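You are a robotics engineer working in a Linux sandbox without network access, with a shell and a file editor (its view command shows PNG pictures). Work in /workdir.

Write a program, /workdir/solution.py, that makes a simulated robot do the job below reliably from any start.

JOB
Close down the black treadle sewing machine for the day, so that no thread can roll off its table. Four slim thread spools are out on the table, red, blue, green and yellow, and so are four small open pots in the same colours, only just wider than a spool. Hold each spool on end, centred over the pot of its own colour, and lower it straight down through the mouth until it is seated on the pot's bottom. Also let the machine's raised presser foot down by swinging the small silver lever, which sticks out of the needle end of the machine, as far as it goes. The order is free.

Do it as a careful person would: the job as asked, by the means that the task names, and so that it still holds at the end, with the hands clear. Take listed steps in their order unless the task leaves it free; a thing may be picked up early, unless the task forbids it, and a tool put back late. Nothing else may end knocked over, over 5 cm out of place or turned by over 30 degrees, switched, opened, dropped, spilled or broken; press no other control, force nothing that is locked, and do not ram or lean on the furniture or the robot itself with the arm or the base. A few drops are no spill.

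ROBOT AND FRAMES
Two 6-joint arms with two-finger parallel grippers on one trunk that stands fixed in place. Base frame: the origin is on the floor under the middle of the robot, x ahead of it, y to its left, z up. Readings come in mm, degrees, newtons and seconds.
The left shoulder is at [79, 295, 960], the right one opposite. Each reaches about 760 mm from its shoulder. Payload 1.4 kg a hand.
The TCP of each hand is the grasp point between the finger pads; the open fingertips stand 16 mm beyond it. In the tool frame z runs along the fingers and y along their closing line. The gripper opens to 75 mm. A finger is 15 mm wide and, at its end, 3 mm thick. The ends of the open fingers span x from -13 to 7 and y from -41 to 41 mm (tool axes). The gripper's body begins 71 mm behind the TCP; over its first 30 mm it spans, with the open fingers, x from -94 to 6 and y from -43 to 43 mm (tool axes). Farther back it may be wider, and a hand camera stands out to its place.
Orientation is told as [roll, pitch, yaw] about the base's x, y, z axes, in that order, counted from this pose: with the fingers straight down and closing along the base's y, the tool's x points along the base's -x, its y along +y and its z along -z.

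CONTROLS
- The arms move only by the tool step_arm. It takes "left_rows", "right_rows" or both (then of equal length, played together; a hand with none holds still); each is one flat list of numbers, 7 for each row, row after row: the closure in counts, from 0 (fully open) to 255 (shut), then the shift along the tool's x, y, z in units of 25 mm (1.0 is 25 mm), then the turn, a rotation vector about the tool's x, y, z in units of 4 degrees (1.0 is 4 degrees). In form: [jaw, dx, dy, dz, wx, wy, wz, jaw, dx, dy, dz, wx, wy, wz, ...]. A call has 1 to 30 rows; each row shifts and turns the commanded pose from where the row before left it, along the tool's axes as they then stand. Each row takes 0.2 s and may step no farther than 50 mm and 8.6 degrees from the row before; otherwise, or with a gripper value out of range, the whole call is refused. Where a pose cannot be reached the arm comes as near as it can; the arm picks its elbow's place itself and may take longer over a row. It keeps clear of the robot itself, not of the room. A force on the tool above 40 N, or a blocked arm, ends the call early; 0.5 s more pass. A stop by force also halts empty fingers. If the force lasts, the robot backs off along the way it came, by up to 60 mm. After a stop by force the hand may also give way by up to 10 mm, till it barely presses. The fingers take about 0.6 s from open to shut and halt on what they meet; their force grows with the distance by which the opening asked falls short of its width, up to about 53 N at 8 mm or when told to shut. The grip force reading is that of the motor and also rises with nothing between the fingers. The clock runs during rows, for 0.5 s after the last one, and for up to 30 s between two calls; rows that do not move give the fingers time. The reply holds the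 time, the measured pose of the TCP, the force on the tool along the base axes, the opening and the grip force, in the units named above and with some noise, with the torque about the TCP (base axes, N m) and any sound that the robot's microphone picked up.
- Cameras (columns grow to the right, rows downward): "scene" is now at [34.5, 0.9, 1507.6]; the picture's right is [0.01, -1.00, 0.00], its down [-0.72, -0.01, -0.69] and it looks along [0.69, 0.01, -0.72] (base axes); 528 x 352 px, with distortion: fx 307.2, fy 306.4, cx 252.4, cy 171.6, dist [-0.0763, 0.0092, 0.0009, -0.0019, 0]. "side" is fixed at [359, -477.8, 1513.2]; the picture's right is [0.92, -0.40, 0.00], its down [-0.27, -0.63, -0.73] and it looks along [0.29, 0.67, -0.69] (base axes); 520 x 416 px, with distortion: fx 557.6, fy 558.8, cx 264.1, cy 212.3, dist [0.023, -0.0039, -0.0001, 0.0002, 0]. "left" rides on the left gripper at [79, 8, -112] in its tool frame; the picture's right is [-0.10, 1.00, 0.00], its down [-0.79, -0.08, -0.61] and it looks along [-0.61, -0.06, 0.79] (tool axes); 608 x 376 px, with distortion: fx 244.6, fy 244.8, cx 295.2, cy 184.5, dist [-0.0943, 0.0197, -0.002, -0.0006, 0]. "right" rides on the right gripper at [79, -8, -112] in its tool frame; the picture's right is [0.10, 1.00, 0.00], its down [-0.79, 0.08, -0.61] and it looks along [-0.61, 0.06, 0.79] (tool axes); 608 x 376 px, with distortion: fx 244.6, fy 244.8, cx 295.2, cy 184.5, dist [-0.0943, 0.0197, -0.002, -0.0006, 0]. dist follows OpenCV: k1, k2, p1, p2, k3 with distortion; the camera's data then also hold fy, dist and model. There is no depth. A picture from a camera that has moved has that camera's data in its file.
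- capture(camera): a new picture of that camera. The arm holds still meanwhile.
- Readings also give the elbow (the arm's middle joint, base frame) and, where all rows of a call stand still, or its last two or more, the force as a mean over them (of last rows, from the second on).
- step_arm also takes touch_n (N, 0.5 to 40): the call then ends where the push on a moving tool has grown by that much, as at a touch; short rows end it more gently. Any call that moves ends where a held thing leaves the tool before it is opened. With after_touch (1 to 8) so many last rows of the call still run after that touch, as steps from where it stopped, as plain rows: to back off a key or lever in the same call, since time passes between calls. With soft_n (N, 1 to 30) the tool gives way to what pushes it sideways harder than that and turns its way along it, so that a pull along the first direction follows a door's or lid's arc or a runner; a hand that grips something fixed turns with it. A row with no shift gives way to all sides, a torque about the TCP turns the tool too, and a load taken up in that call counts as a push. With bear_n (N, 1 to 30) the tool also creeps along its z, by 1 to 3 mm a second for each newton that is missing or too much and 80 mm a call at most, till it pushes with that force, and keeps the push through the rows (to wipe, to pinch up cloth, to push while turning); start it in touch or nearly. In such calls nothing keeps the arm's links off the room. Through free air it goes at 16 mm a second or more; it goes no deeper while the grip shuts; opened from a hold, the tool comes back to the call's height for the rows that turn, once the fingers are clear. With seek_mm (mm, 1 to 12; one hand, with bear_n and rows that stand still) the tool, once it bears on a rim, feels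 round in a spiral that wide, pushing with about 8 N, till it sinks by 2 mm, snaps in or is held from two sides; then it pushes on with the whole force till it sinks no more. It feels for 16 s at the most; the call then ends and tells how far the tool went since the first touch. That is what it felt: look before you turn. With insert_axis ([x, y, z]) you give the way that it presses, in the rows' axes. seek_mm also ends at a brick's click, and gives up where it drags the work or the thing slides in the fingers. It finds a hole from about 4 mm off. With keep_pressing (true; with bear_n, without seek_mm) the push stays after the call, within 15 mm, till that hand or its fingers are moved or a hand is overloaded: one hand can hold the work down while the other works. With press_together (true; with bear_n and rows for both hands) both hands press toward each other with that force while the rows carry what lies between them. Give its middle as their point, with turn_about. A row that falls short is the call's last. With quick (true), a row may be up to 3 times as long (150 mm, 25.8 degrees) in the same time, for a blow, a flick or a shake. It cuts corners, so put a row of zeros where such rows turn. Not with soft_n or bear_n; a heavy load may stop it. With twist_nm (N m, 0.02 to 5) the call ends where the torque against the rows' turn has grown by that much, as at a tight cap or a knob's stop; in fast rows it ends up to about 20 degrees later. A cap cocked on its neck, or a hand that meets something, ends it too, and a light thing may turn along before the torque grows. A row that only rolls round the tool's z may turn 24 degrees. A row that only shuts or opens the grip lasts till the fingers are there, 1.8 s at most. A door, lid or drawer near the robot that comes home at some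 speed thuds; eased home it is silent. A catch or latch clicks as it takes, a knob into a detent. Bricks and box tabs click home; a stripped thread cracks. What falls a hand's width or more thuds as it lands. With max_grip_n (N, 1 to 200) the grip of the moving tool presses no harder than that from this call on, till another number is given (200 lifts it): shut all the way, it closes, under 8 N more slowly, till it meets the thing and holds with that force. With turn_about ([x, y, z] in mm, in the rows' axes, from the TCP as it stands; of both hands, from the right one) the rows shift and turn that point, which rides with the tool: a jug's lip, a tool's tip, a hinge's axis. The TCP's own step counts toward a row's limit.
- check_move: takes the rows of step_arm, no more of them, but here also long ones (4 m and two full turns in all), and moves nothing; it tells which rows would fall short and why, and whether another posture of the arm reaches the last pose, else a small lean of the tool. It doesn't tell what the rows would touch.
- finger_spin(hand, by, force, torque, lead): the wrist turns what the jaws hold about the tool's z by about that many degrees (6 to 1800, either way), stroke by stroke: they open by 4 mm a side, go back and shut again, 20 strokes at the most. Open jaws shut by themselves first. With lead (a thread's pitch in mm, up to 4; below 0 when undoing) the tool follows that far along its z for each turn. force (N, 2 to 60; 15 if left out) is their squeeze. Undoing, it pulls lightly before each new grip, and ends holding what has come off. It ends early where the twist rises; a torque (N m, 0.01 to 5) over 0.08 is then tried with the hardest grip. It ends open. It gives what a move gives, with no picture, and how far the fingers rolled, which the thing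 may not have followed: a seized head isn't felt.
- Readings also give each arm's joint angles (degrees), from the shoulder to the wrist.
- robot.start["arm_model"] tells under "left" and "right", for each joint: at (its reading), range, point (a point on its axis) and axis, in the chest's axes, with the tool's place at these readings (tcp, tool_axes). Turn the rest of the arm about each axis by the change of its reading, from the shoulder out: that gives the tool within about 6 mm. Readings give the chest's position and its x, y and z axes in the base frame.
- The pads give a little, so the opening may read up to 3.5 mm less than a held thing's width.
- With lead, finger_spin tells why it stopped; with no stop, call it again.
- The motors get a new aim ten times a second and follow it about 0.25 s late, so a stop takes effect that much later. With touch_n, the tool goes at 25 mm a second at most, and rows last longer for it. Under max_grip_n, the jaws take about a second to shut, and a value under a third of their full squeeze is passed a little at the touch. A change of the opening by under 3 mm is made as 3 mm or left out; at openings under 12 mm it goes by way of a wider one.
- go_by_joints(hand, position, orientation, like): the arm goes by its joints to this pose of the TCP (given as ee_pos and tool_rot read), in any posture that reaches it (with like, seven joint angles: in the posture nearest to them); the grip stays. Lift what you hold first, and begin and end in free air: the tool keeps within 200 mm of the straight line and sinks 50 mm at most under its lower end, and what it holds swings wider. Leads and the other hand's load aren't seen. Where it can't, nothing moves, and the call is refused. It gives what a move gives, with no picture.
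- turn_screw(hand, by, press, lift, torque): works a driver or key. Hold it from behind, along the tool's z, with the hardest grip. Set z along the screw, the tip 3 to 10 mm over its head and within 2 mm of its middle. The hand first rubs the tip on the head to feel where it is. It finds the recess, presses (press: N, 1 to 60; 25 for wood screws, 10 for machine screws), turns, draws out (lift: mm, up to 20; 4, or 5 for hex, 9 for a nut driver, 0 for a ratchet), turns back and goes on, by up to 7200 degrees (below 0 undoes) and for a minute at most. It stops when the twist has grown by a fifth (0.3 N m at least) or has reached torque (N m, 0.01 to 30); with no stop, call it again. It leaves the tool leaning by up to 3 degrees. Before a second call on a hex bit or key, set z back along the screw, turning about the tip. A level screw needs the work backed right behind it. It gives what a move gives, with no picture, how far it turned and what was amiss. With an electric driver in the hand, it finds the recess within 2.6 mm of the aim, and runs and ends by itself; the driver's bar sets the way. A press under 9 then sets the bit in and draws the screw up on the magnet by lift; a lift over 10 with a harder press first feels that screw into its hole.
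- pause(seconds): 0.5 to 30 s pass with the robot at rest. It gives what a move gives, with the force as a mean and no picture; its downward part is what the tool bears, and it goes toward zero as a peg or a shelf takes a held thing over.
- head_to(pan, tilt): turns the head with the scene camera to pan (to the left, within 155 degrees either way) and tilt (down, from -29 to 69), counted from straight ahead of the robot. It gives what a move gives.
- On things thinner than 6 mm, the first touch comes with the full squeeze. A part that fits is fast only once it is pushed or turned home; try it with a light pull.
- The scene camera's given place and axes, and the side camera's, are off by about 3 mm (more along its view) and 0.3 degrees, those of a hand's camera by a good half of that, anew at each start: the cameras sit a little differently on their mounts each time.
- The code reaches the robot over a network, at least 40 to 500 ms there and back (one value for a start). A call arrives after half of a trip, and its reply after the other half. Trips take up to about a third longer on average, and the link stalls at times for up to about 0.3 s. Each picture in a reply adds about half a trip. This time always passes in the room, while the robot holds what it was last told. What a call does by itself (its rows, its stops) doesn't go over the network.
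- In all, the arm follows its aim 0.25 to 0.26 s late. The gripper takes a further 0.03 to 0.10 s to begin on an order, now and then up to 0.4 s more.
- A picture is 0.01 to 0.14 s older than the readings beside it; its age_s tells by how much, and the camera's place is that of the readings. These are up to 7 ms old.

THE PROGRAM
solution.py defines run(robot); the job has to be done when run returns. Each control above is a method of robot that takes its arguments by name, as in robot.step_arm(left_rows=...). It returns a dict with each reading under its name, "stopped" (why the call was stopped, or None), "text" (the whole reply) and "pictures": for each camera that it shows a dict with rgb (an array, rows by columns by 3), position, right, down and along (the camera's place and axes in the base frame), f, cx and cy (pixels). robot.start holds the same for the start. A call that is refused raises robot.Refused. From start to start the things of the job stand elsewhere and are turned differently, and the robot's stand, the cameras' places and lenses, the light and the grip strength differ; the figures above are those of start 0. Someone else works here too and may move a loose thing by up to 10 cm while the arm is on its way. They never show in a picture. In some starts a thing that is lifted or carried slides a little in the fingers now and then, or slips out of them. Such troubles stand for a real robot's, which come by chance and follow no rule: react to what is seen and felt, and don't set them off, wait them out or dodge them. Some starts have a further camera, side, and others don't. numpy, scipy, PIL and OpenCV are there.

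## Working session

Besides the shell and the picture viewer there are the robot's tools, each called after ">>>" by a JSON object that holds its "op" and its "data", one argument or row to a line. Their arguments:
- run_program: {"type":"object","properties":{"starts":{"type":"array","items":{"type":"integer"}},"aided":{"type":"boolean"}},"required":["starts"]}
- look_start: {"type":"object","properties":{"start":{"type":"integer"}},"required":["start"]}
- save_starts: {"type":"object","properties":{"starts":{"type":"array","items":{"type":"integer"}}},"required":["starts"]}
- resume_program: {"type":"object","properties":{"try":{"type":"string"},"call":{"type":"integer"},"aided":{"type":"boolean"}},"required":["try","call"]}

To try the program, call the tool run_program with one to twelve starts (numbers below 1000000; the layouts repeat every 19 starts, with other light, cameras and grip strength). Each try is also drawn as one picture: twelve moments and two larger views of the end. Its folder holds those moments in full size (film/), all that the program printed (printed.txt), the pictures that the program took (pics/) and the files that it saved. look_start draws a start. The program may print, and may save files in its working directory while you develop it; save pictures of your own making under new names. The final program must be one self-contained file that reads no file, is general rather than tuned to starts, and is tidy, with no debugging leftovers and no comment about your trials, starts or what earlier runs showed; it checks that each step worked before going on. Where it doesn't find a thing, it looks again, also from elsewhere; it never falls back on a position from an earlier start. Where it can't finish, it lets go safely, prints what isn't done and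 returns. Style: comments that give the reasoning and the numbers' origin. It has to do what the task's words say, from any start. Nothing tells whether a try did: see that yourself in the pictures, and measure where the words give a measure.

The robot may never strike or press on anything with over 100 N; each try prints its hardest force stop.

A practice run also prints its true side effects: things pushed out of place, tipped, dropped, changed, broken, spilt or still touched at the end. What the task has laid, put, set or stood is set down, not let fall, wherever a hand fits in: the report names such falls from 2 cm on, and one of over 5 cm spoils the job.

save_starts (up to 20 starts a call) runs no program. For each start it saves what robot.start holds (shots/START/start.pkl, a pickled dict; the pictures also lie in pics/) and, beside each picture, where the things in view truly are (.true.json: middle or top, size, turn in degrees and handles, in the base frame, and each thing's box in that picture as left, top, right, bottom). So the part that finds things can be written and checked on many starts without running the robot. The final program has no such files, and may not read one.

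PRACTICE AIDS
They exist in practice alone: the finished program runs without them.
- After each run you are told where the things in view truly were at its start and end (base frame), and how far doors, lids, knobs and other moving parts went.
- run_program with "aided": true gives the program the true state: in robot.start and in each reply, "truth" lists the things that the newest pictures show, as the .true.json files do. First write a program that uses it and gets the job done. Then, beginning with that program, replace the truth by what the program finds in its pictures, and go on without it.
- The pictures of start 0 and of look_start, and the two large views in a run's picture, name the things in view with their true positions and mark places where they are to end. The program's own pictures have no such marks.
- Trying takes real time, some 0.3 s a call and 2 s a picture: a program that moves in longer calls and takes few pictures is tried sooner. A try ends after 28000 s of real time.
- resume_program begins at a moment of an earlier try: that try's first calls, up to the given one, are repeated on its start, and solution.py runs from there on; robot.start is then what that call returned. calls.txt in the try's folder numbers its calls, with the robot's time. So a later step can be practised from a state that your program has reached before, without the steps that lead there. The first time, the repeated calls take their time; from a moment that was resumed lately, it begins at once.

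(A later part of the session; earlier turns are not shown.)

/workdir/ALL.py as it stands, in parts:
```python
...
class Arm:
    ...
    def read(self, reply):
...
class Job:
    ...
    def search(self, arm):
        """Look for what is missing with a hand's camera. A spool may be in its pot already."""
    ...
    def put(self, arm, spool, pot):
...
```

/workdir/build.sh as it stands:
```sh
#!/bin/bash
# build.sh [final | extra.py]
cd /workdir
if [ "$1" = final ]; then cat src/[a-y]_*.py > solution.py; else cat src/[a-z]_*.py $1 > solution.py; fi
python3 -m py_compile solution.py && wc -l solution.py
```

View /workdir/v/m2.png

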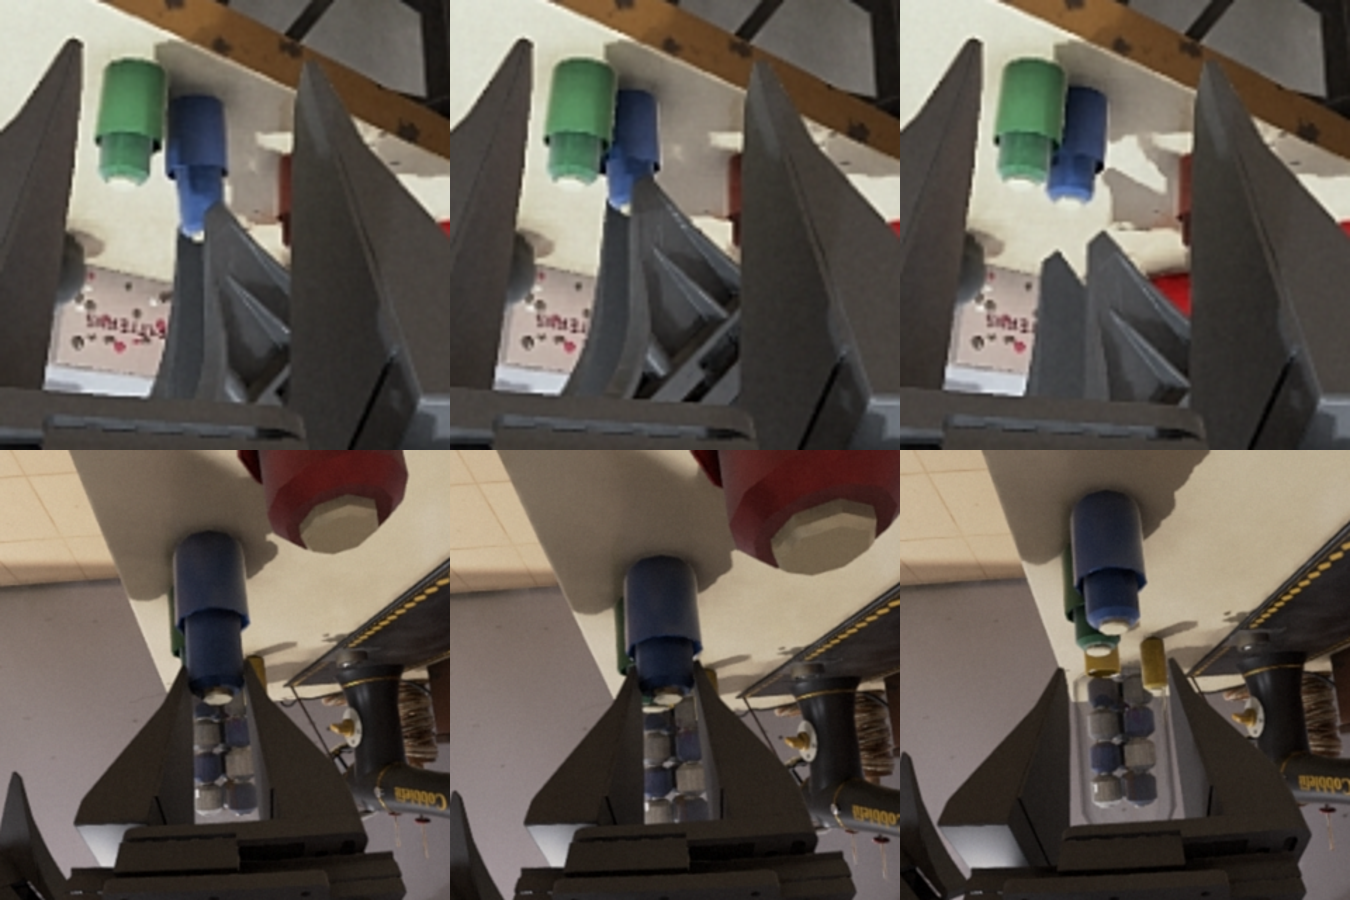

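```bash
cd /workdir
cat > t50.py <<'E'
import re,glob,sys,numpy as np
n=0;A=[]
for f in sorted(sum((glob.glob(f'runs/{r}_*/trace.txt') for r in sys.argv[1:]),[])):
    L=open(f).read().split('\n')
    for k,l in enumerate(L):
        m=re.search(r'rel \[(.*?)\]',l)
        if not m: continue
        d=np.array([float(x) for x in m.group(1).split()])
        if d[2]<-4.5 and np.hypot(*d[:2])<25 and 'LOOK' not in L[k+1]:
            n+=1; A.append(d)
            if np.hypot(*d[:2])>4.5: print(f[5:-10],l[:230])
A=np.array(A); print(n,A.mean(0),A.std(0))
E
python3 t50.py 019 022 024 025; ./build.sh
```

```text
019_start1001 193 LOOK left rs18/19 bs15/15 gs11/11 rp91/94 bp29/41 gp28/28 yp24/24 M79/80 dcam [-0. -0. -0. -0. -0.  0.] | rel [  5.1   0.  -34.3] tilt [-2.5 -0.2] inhand [-0.7 -0.2  1. ] 0.2s
398 [ 4.86432161e-01 -1.65829146e-02 -2.13562814e+01] [0.81213586 0.41965095 9.988609  ]
1796 solution.py
```

>>> {"op": "run_program", "data": {
  "starts": [225655],
  "aided": true
}}

```text
start 225655: the program ran to its end; ended at 478 s after 239 calls; force stops 0; side effects: none; picture: runs/027_start225655/film.png
truly, at the start (base frame, mm): thread spool middle [474.0, 135.0, 788.0], turned -116.0 degrees; bead pot middle [457.0, 65.0, 779.0], turned -48.0 degrees; thread spool middle [587.0, 38.0, 788.0], turned -69.0 degrees; bead pot middle [496.0, 2.0, 779.0], turned -45.0 degrees; thread spool middle [608.0, -23.0, 788.0], turned -140.0 degrees; bead pot middle [540.0, -35.0, 779.0], turned 72.0 degrees; thread spool middle [690.0, -109.0, 788.0], turned 52.0 degrees; bead pot middle [642.0, -134.0, 779.0], turned -80.0 degrees; treadle machine foot lever middle [687.0, 123.0, 847.0], turned to 50.0 degrees (shut 0.0, open 50.0); tied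 bundle middle [436.0, 390.0, 798.0], turned -45.0 degrees; red sash middle [254.0, 276.0, 727.0], its own corners [[176.0, 273.0, 605.0], [292.0, 155.0, 761.0], [386.0, 223.0, 762.0], [258.0, 350.0, 627.0]], 54% lying open; pattern box middle [618.0, 448.0, 812.0], turned -45.0 degrees
truly, at the end (base frame, mm): thread spool middle [450.0, 68.0, 792.0], turned -123.0 degrees; bead pot middle [450.0, 68.0, 779.0], turned -51.0 degrees; thread spool middle [492.0, 7.0, 792.0], turned -79.0 degrees; bead pot middle [491.0, 7.0, 779.0], turned -45.0 degrees; thread spool middle [536.0, -37.0, 792.0], turned -151.0 degrees; bead pot middle [536.0, -38.0, 779.0], turned 74.0 degrees; thread spool middle [636.0, -137.0, 792.0], turned 63.0 degrees; bead pot middle [636.0, -138.0, 779.0], turned -79.0 degrees; treadle machine foot lever middle [681.0, 118.0, 885.0], turned to 0.0 degrees (shut 0.0, open 50.0); tied bundle middle [436.0, 390.0, 798.0], turned -45.0 degrees; red sash middle [254.0, 276.0, 727.0], its own corners [[176.0, 273.0, 605.0], [292.0, 155.0, 761.0], [386.0, 223.0, 762.0], [258.0, 350.0, 627.0]], 54% lying open; pattern box middle [618.0, 448.0, 812.0], turned -45.0 degrees
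truly, parts that move: treadle machine foot lever turns from 0 (shut) to 50 (open) degrees: 50 at the start, -0 to 50 on the way, 0 at the end; treadle machine needle bar slides from 0 (shut) to 28 (open) mm: 0 at the start, 0 to 0 on the way, 0 at the end; treadle machine presser foot slides from 0 (shut) to 12 (open) mm: 11.5 at the start, 0 to 11.5 on the way, 0 at the end; treadle machine stitch dial turns from 0 (shut) to 140 (open) degrees: 0 at the start, 0 to 0 on the way, 0 at the end
```

```bash
cd /workdir; ls; cat build.sh; wc -l src/*.py final_v2.py
```

```text
ALL.py
__pycache__
an1.py
an2.pkl
an2.py
an3.py
an4.pkl
an4.py
an5.py
bench.py
bench_edges.pkl
bench_find.pkl
bench_starts.pkl
build.sh
ds
ds.py
e1.py
e2.py
e3.py
exp_lib.py
final_v1.py
final_v2.py
kin.py
knots.pkl
lib.py
mock.py
mont.py
o.txt
o1.txt
o2.txt
ol.py
pics
replay.py
replay.txt
runs
shots
solution.py
src
src_bak1
src_bak2
src_bak3
src_bak4
src_bak5
start0
starts.pkl
t1.py
t10.py
t11.py
t12.py
t13.py
t14.pkl
t14.py
t15.py
t16.py
t17.py
t18.py
t19.py
t2.py
t20.py
t21.py
t22.py
t23.py
t24.py
t25.py
t26.py
t27.py
t28.py
t29.py
t3.py
t30.py
t31.py
t32.py
t33.pkl
t33.py
t34.py
t35.py
t36.py
t37.py
t38.py
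t39.py
t4.py
t40.py
t41.py
t42.py
t43.py
t44.py
t45.py
t46.py
t47.py
t48.py
t49.py
t5.py
t50.py
t6.py
t7.py
t8.py
t9.py
t9b.py
tr.py
tv.sh
tv2.sh
v
vis.py
x.py
x2.py
x3.py
x4.py
x5.py
x6.py
#!/bin/bash
# build.sh [final | extra.py]
cd /workdir
if [ "$1" = final ]; then cat src/[a-y]_*.py > solution.py; else cat src/[a-z]_*.py $1 > solution.py; fi
python3 -m py_compile solution.py && wc -l solution.py
   150 src/a_geometry.py
   162 src/b_arm.py
   179 src/c_picture.py
   362 src/d_world.py
   121 src/e_survey.py
   276 src/f_plan.py
   442 src/g_job.py
   104 src/z_dev.py
  1692 final_v2.py
  3488 total
```

```bash
cd /workdir; cat src/g_job.py
```

```text
# ---------------------------------------------------------------------------- the job
GRIP_N = 22  # holds a spool from swinging and does it no harm
CARRY = POT_H + 24  # a spool's foot at this height clears the spools that stand in their pots
PARKED = {"left": frame([250, 480, 1050], hand_axes(20, 30)),  # out of the head's view
          "right": frame([300, -330, 1000], hand_axes(0, 45))}
HEAD_VIEWS = ((0, 50), (-18, 46), (18, 54), (0, 62))


class Job:
    def __init__(self, robot):
        self.robot = robot
        left, right = Arm(robot, "left"), Arm(robot, "right")
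        left.partner, right.partner = right, left
        self.arms = {"left": left, "right": right}
        self.world = World(robot, self.arms)
        self.eyes = []  # the cameras that watch the present step
        self.lever = LEVER_SWING  # as it was last felt
        self.foot_down = False
        self.tries = dict.fromkeys(COLOURS, 0)
        self.in_order = False  # whether the last step left the hands free and everything known

    # ---- moving
    def load(self, arm):
        return next((s for s in self.world.spools.values() if s.holder == arm.side), None)

    def follow(self, arm, path, **options):
        stopped = arm.follow(path, **options)
        self.world.follow_arms()
        spool = self.load(arm)
        if spool and arm.opening < 15:
            spool.lose()
            raise Trouble(f"the {spool.name} has slipped out of the fingers")
        if stopped:
            raise Trouble(f"the {arm.side} arm was {stopped}")

    def travel(self, arm, goal):
        with contextlib.suppress(self.robot.Refused):  # only mends the rows' slight drift
            arm.go(arm.fk(arm.command))
        self.follow(arm, route(self.world, arm, goal))

    def slide(self, arm, goal, pace=8, **options):
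        path = straight_line(self.world, arm, goal, pace)
        if arm.slack(path[-1]) < -4:
            raise Trouble(f"the {arm.side} arm is at the end of its reach")
        self.follow(arm, path, **options)

    def rise(self, arm, height):
        goal = shifted(self.world.tool(arm), height * UP)
        self.follow(arm, straight_line(self.world, arm, goal, 8))

    def settle(self, arm, goal, tolerance, watch, legs=6):
        """Move the TCP to a goal, which every look revises."""
        for _ in range(legs):
            self.slide(arm, goal())
            watch()
            miss = (goal() - self.world.tool(arm))[:3, 3]
            if np.hypot(*miss[:2]) < tolerance and abs(miss[2]) < tolerance:
                return
        raise Trouble(f"the {arm.side} hand stays {np.linalg.norm(miss):.1f} mm off its aim")

    def park(self, arm):
        if not self.world.machine.known:
            arm.go(PARKED[arm.side])  # the hands begin well above the table
        elif np.linalg.norm((self.world.tool(arm) - PARKED[arm.side])[:3, 3]) > 40:
            self.travel(arm, PARKED[arm.side])

    # ---- looking
    def watch(self, things, names=None):
        """Look with the cameras; each of the things has to be seen by one of them."""
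        def unseen():
            seen = set().union(*(self.world.look(name)[0] for name in names or self.eyes))
            return [thing for thing in things if thing not in seen]

        if unseen():
            self.world.look("scene")  # the head may show where it has gone
            for thing in unseen():
                raise Trouble(f"the {thing.name} is not seen where it was")

    def view(self, arm, spots):
        """Look at these spots with a hand's camera, from some way off. Returns whether it could."""
        pose = lookout(self.world, arm, spots, [self.world.tool(arm.partner)])
        if pose is not None:
            self.travel(arm, pose)
            self.world.look(arm.side)
        return pose is not None

    def survey(self):
        """Find the machine and the loose things with the head, turning it if need be."""
        world = self.world
        for colour, spool in world.spools.items():
            if spool.known and not spool.pot:  # a mistaken place must not outlast its trouble
                spool.lose()
                world.pots[colour].lose()
        for pan, tilt in HEAD_VIEWS:
            self.arms["left"].hear(self.robot.head_to(pan=pan, tilt=tilt))
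            if not world.machine.known:
                world.capture("scene")
                pose = find_machine(world)
                if pose is None:
                    continue
                world.place(world.machine, pose, [9, 9, 0, 0, 0, 2.5])
            for thing in world.look("scene")[1] - {world.machine}:
                if not thing.pot:
                    thing.lose()
            if world.jar is None:
                find_jar(world)
            find_things(world)
            world.look("scene")
            if len(world.things) == 8 and world.jar is not None:
                return
        if not world.machine.known:
            raise Trouble("the sewing machine is not to be seen")
        self.arms["left"].hear(self.robot.head_to(pan=HEAD_VIEWS[0][0], tilt=HEAD_VIEWS[0][1]))
        for arm in self.arms.values():
            if len(world.things) < 8:
                self.search(arm)

    def search(self, arm):
        """Look for what is missing with a hand's camera. A spool may be in its pot already."""
        world = self.world
        lost = [s for s in world.spools.values() if not s.known and world.pots[s.colour].known]
        spots = [world.foot(world.pots[s.colour]) for s in lost]
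        if not self.view(arm, spots or [apply(world.pose(world.machine), BARE_TABLE.mean(axis=0))]):
            return
        for spool in lost:
            self.confirm_seated(spool, [arm.side])
        find_things(world)
        world.look(arm.side)
        self.park(arm)

    def confirm_seated(self, spool, names):
        """Do these cameras show the spool standing on its pot's bottom? If not, it is lost."""
        world = self.world
        world.seat(spool)
        seen = set().union(*(world.look(name)[0] for name in names))
        if not ({spool, spool.pot} <= seen and abs(world.foot(spool)[2] - TABLE - POT_FLOOR) < 3):
            spool.lose()
        return spool.known

    def post(self, arm, spots, busy):
        """Set the other hand where its camera watches this arm's work from the side."""
        world, other = self.world, arm.partner
        pose = lookout(world, other, spots, busy)
        self.eyes = [arm.side, "scene" if pose is None else other.side]
        if pose is None:
            return self.park(other)
        if hand_gap(apply(pose, hull(other)), apply(world.tool(arm), hull(arm))) < 60:
            self.park(arm)
        self.travel(other, pose)
        world.look(other.side)

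    # ---- the spools
    def take(self, arm, spool, yaw, pitch):
        world, planned = self.world, self.world.foot(spool)

        def over(height, back=0):
            pose = holding(world.foot(spool), yaw, pitch)
            return shifted(pose, height * UP - back * unit(pose[:3, 2] * [1, 1, 0]))

        def watch(names=None):
            self.watch([spool], names)
            if np.linalg.norm(world.foot(spool) - planned) > 20:
                raise Trouble(f"the {spool.name} has been moved")
            if gap(world, apply(over(0), hull(arm, OPEN)), [spool]) < 1:
                raise Trouble(f"there is no room round the {spool.name}")

        arm.grip(OPEN)
        self.travel(arm, over(100, 70))
        watch([arm.side])
        # This look has shown the arm's errors, which change what it can reach.
        _, _, pitch, yaw, _ = plan(world, [spool.colour], [arm])
        self.travel(arm, over(55, 10))
        watch()
        self.settle(arm, lambda: over(GRIP_DEPTH + 10), 4.5, lambda: watch([arm.side]))
        self.settle(arm, lambda: over(0), 2.5, watch)
        arm.grip(0, GRIP_N)
        # The pads give up to 3.5 mm, and the spool is 23 to 25 mm across.
        if not 17 < arm.opening < 28:
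            raise Trouble(f"the fingers shut to {arm.opening:.0f} mm on the {spool.name}")
        world.attach(spool, arm.side)
        world.loosen(spool, [0.7, 2.5, 0.7, 2, 1, 0])  # the closing pads centre it
        self.rise(arm, CARRY)
        self.watch([spool])

    def upright(self, arm, spool, foot):
        """Pose of the TCP at which the held spool stands upright on this point."""
        held = self.world.pose(spool)
        return frame(foot, turn_onto(held[:3, 2], UP)) @ shifted(self.world.tool(arm), -held[:3, 3])

    def enter(self, arm, spool, pot, watch):
        """Bring the held spool's foot through the pot's mouth. The arm scatters as much as the
        spool has play, so the spool leans a little: its near edge dips in first, and is drawn
        against the near wall, which centres it. Only the aim across that way has to be exact."""
        world = self.world

        def place():  # of the foot from the middle of the mouth: outward, to the left, up
            return arm.heading() @ (world.foot(spool) - world.foot(pot) - POT_H * UP)

        def leaning(at):
            foot = world.foot(pot) + POT_H * UP + at @ arm.heading()
            lean = frame(foot, turn(-LEAN * arm.heading()[1]))
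            return lean @ shifted(self.upright(arm, spool, foot), -foot)

        def nudge(way):
            goal = arm.nudged(apply(inverse(world.tool(arm)), world.foot(spool)), way)
            self.follow(arm, joint_line(arm, arm.q, goal, 3.5), free=False)

        def steer(outward, upward):
            nudge(([outward, 0, upward] - place()) * [1, 0, 1])

        for aside in (0, 0, 0.6, -0.6, 0, 1.2, -1.2, 0):  # the estimate may be off by this much
            start = np.array([4, aside, 7])
            self.slide(arm, leaning(start), pace=6)
            for _ in range(5):
                watch()
                miss, askew = start - place(), world.pose(spool)[:3, 2] @ arm.heading()[1]
                if (abs(miss) > [3.5, 3, 5]).any() or abs(askew) > 0.05:
                    self.slide(arm, leaning(start), pace=6)
                elif abs(miss[1]) > 0.45:
                    nudge(miss * [0, 1, 0])
                else:
                    break
            else:
                watch()
            if abs(start - place())[1] > 1.2:
                continue
            steer(3, -3.5)  # the soft arm bears on the rim with 1 N or so
            steer(-4.5, -4)
            steer(place()[0] - 2, -9)
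            world.loosen(pot, 3 * World.STANDING)
            watch()
            if -4.5 < place()[2] < -2.5:  # the far edge may only just hang on the rim
                nudge([-4, 0, -5])
                world.loosen(pot, 2 * World.STANDING)
                watch()
            if place()[2] < -4.5:
                return
            self.rise(arm, 8 - place()[2])
            world.loosen(pot, World.STANDING)
        raise Trouble(f"the {spool.name} does not go into its pot")

    def put(self, arm, spool, pot):
        world, planned = self.world, self.world.foot(pot)

        def watch():
            self.watch([spool, pot])
            if np.linalg.norm(world.foot(pot) - planned) > 30:
                raise Trouble(f"the {pot.name} has been moved")
            hand = apply(self.upright(arm, spool, world.foot(pot)), hull(arm, OPEN))
            if gap(world, hand, [pot]) < 0:
                raise Trouble(f"there is no room round the {pot.name}")

        grip = self.upright(arm, spool, np.zeros(3))
        grip = twist([0, 0, 0, 0, 0, -bearing([0, 0], grip[:3, 2])]) @ grip
        filled = {c for c in COLOURS if world.spools[c].pot}
        cost, yaw = cheapest(world, stances(world, arm, pot, {0: grip}), spool.colour,
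                             filled).get(0, (np.inf, None))
        if cost > 100:
            raise Trouble(f"the {arm.side} hand has no reach or room at the {pot.name}")
        self.travel(arm, frame(planned + CARRY * UP, turn([0, 0, yaw])) @ grip)
        watch()
        self.enter(arm, spool, pot, watch)
        # Aiming 4 mm below the floor seats the spool for sure, with under 2 N.
        for height in (POT_FLOOR + 15, POT_FLOOR - 4, POT_FLOOR - 8):
            self.slide(arm, self.upright(arm, spool, world.foot(pot) + height * UP), 4, free=False)
            world.loosen(pot, 1.5 * World.STANDING)
            watch()
            if world.foot(spool)[2] < TABLE + POT_FLOOR + 1:
                return
        # If the spool has slid up in the fingers, they meet the rim just before it is down.
        if world.foot(spool)[2] > TABLE + POT_FLOOR + 10:
            raise Trouble(f"the {spool.name} does not go down to the pot's bottom")

    def set_down(self, arm, spool):
        """Stand the held spool on a free spot of the table near by."""
        world, below = self.world, self.world.foot(spool) * [1, 1, 0] + TABLE * UP

        def cost(foot):
            pose = self.upright(arm, spool, foot)
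            room = gap(world, np.vstack([apply(pose, hull(arm, OPEN)), foot + 35 * UP])) - SPOOL_R
            return (np.linalg.norm(foot - below) / 50 + crowding(room)
                    + want(arm.slack(world.joints_for(arm, pose)), 13, 2))

        spots = world.grid(below, 180, 15)[:, :3, 3]
        foot = min(spots[world.on_table(spots, 30)], key=cost, default=below)
        self.travel(arm, self.upright(arm, spool, foot + CARRY * UP))
        for height in (15, -4):
            self.watch([], [arm.side])
            self.slide(arm, self.upright(arm, spool, foot + height * UP), 5, free=False)
        arm.grip(OPEN)
        world.place(spool, frame(np.r_[world.foot(spool)[:2], TABLE]), 3 * World.STANDING)

    def store_next(self, colours):
        world = self.world
        colour, arm, pitch, take_yaw, put_yaw = plan(world, colours, list(self.arms.values()))
        self.tries[colour] += 1
        spool, pot = world.spools[colour], world.pots[colour]
        spots = [world.foot(spool), world.foot(pot)]
        busy = [holding(spot, yaw, pitch) for spot, yaw in zip(spots, (take_yaw, put_yaw))]
        self.post(arm, spots, busy)
        self.take(arm, spool, take_yaw, pitch)
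        try:
            self.put(arm, spool, pot)
        except Trouble as trouble:
            print(trouble)
            if spool.holder:
                self.rise(arm, TABLE + CARRY - world.foot(spool)[2])
                self.watch([spool, pot], [*self.eyes, "scene"])
                self.put(arm, spool, pot)
        arm.grip(OPEN)
        spool.lose()
        self.rise(arm, max(10, TABLE + SPOOL_H + 35 - world.tool(arm)[2, 3]))
        if not self.confirm_seated(spool, self.eyes):
            raise Trouble(f"the {spool.name} is not seated in its pot")

    def store_spools(self):
        world = self.world
        while colours := [c for c in COLOURS if not world.spools[c].pot and self.tries[c] < 4]:
            found = [c for c in colours if world.spools[c].known and world.pots[c].known]
            if not found:
                self.tries[colours[0]] += 1
                raise Trouble(f"the {colours[0]} spool or pot is not to be found")
            self.store_next(found)

    # ---- the lever
    def grip_lever(self, arm, stance):
        """Take the paddle. If the pads miss its far edge, they shut too far; then go deeper."""
        def goal(deeper, back=0):
            return drawn_back(pinching(self.world, self.lever, *stance) @ frame(deeper * UP), back)

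        width = 2 * PADDLE_HALF @ abs(turn([0, stance[0], 0])[0])
        self.settle(arm, lambda: goal(0, 25), 3.5, lambda: self.watch([self.world.machine]))
        for deeper in (0, 3, 6):
            arm.grip(LEVER_OPEN)
            with contextlib.suppress(Trouble):  # a finger may brush the machine; the width tells
                self.settle(arm, lambda: goal(deeper), 2, lambda: self.watch([]), legs=3)
            arm.grip(0, 28)
            if width - 1.2 < arm.opening < width + 5:
                return
        raise Trouble(f"the fingers shut to {arm.opening:.0f} mm on the lever")

    def swing_lever(self, arm, stance):
        """Swing the held paddle up in strokes, pulling harder wherever it stalls, till it is at
        the place of its stop and a firm pull takes it no farther. It clicks just before that."""
        world = self.world

        def distance(angle):  # of the hand from where it holds the lever at this angle
            miss = pinching(world, angle, *stance) @ offset - world.tool(arm)
            return np.linalg.norm(miss[:3, 3])

        def stroke(aim, pull):
            along = unit((paddle(world, aim - 1) - paddle(world, aim))[:3, 3])
            q = world.joints_for(arm, pinching(world, aim, *stance) @ offset)
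            # The pull is eased off within the call: a stalled arm would else end as blocked, go
            # slack and drag the lever back. Nor will the hand jump as it opens.
            taut, easy = arm.straining(q, pull * along), arm.straining(q, 1.2 * along)
            shares = eased(3)[:, None]
            arm.send([*(arm.command + shares * (taut - arm.command)), taut, taut,
                      *(taut + shares * (easy - taut))])
            self.watch([])
            if arm.opening < 7:
                raise Trouble("the lever has slipped out of the fingers")
            self.lever = min(np.arange(-15, LEVER_SWING + 15, 0.5), key=distance)

        self.watch([])
        offset = frame((inverse(pinching(world, self.lever, *stance)) @ world.tool(arm))[:3, 3])
        pull, arm.sounds = 3.5, ""
        while pull < 25:
            before = self.lever
            stroke(before - np.clip(before + 5, 5, 14), pull)
            firm = pull > (6 if "click" in arm.sounds else 11)
            if firm and self.lever < 7 and before - self.lever < 1.5:
                return
            pull += 1.5 * (before - self.lever < 8)
        raise Trouble(f"the lever sticks {self.lever:.0f} degrees before its stop")

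    def lower_foot(self):
        world = self.world
        arm, _ = lever_stance(world, self.arms.values())
        self.park(arm.partner)
        self.eyes = [arm.side]
        arm.grip(LEVER_OPEN)
        # Close to the lever the camera sees too little to tell the arm's errors from scratch.
        self.view(arm, [apply(world.pose(world.machine), np.array([BED_X[0], BED_Y[0], 0]))])
        _, stance = lever_stance(world, [arm])
        self.lever = np.clip(self.lever, 0, LEVER_SWING)
        self.travel(arm, drawn_back(pinching(world, self.lever, *stance)))
        try:
            self.grip_lever(arm, stance)
            self.swing_lever(arm, stance)
            self.foot_down = True
        finally:
            arm.grip(LEVER_OPEN - 3)
            self.follow(arm, straight_line(world, arm, drawn_back(world.tool(arm)), 6), free=False)

    # ---- the whole
    def clear_hands(self):
        """Set down what is held, and take both hands up and out of the way."""
        world = self.world
        for arm in self.arms.values():
            if self.load(arm):
                self.rise(arm, max(0, TABLE + CARRY - world.foot(self.load(arm))[2]))
                self.set_down(arm, self.load(arm))
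            arm.grip(max(OPEN, arm.opening))
            if world.tool(arm)[2, 3] < TABLE + 100:
                self.rise(arm, TABLE + 105 - world.tool(arm)[2, 3])
        for arm in sorted(self.arms.values(), key=lambda arm: world.tool(arm)[2, 3]):
            self.park(arm)

    def persist(self, step, attempts):
        """Try a step; after any trouble, clear the hands and look at everything afresh."""
        for _ in range(attempts):
            try:
                if not self.in_order:
                    self.clear_hands()
                    self.survey()
                self.in_order = False
                step()
                self.in_order = True
                return
            except (Trouble, self.robot.Refused) as trouble:
                print(trouble)

    def finish(self):
        self.clear_hands()
        self.survey()

    def run(self):
        self.persist(self.store_spools, 8)
        self.persist(self.lower_foot, 3)
        self.persist(self.finish, 2)
        for colour, spool in self.world.spools.items():
            if not (spool.pot and spool.known):
                print(f"Not done: the {colour} spool is not seen in its pot.")
        if not self.foot_down:
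            print("Not done: the presser foot is not down.")


def run(robot):
    Job(robot).run()
```

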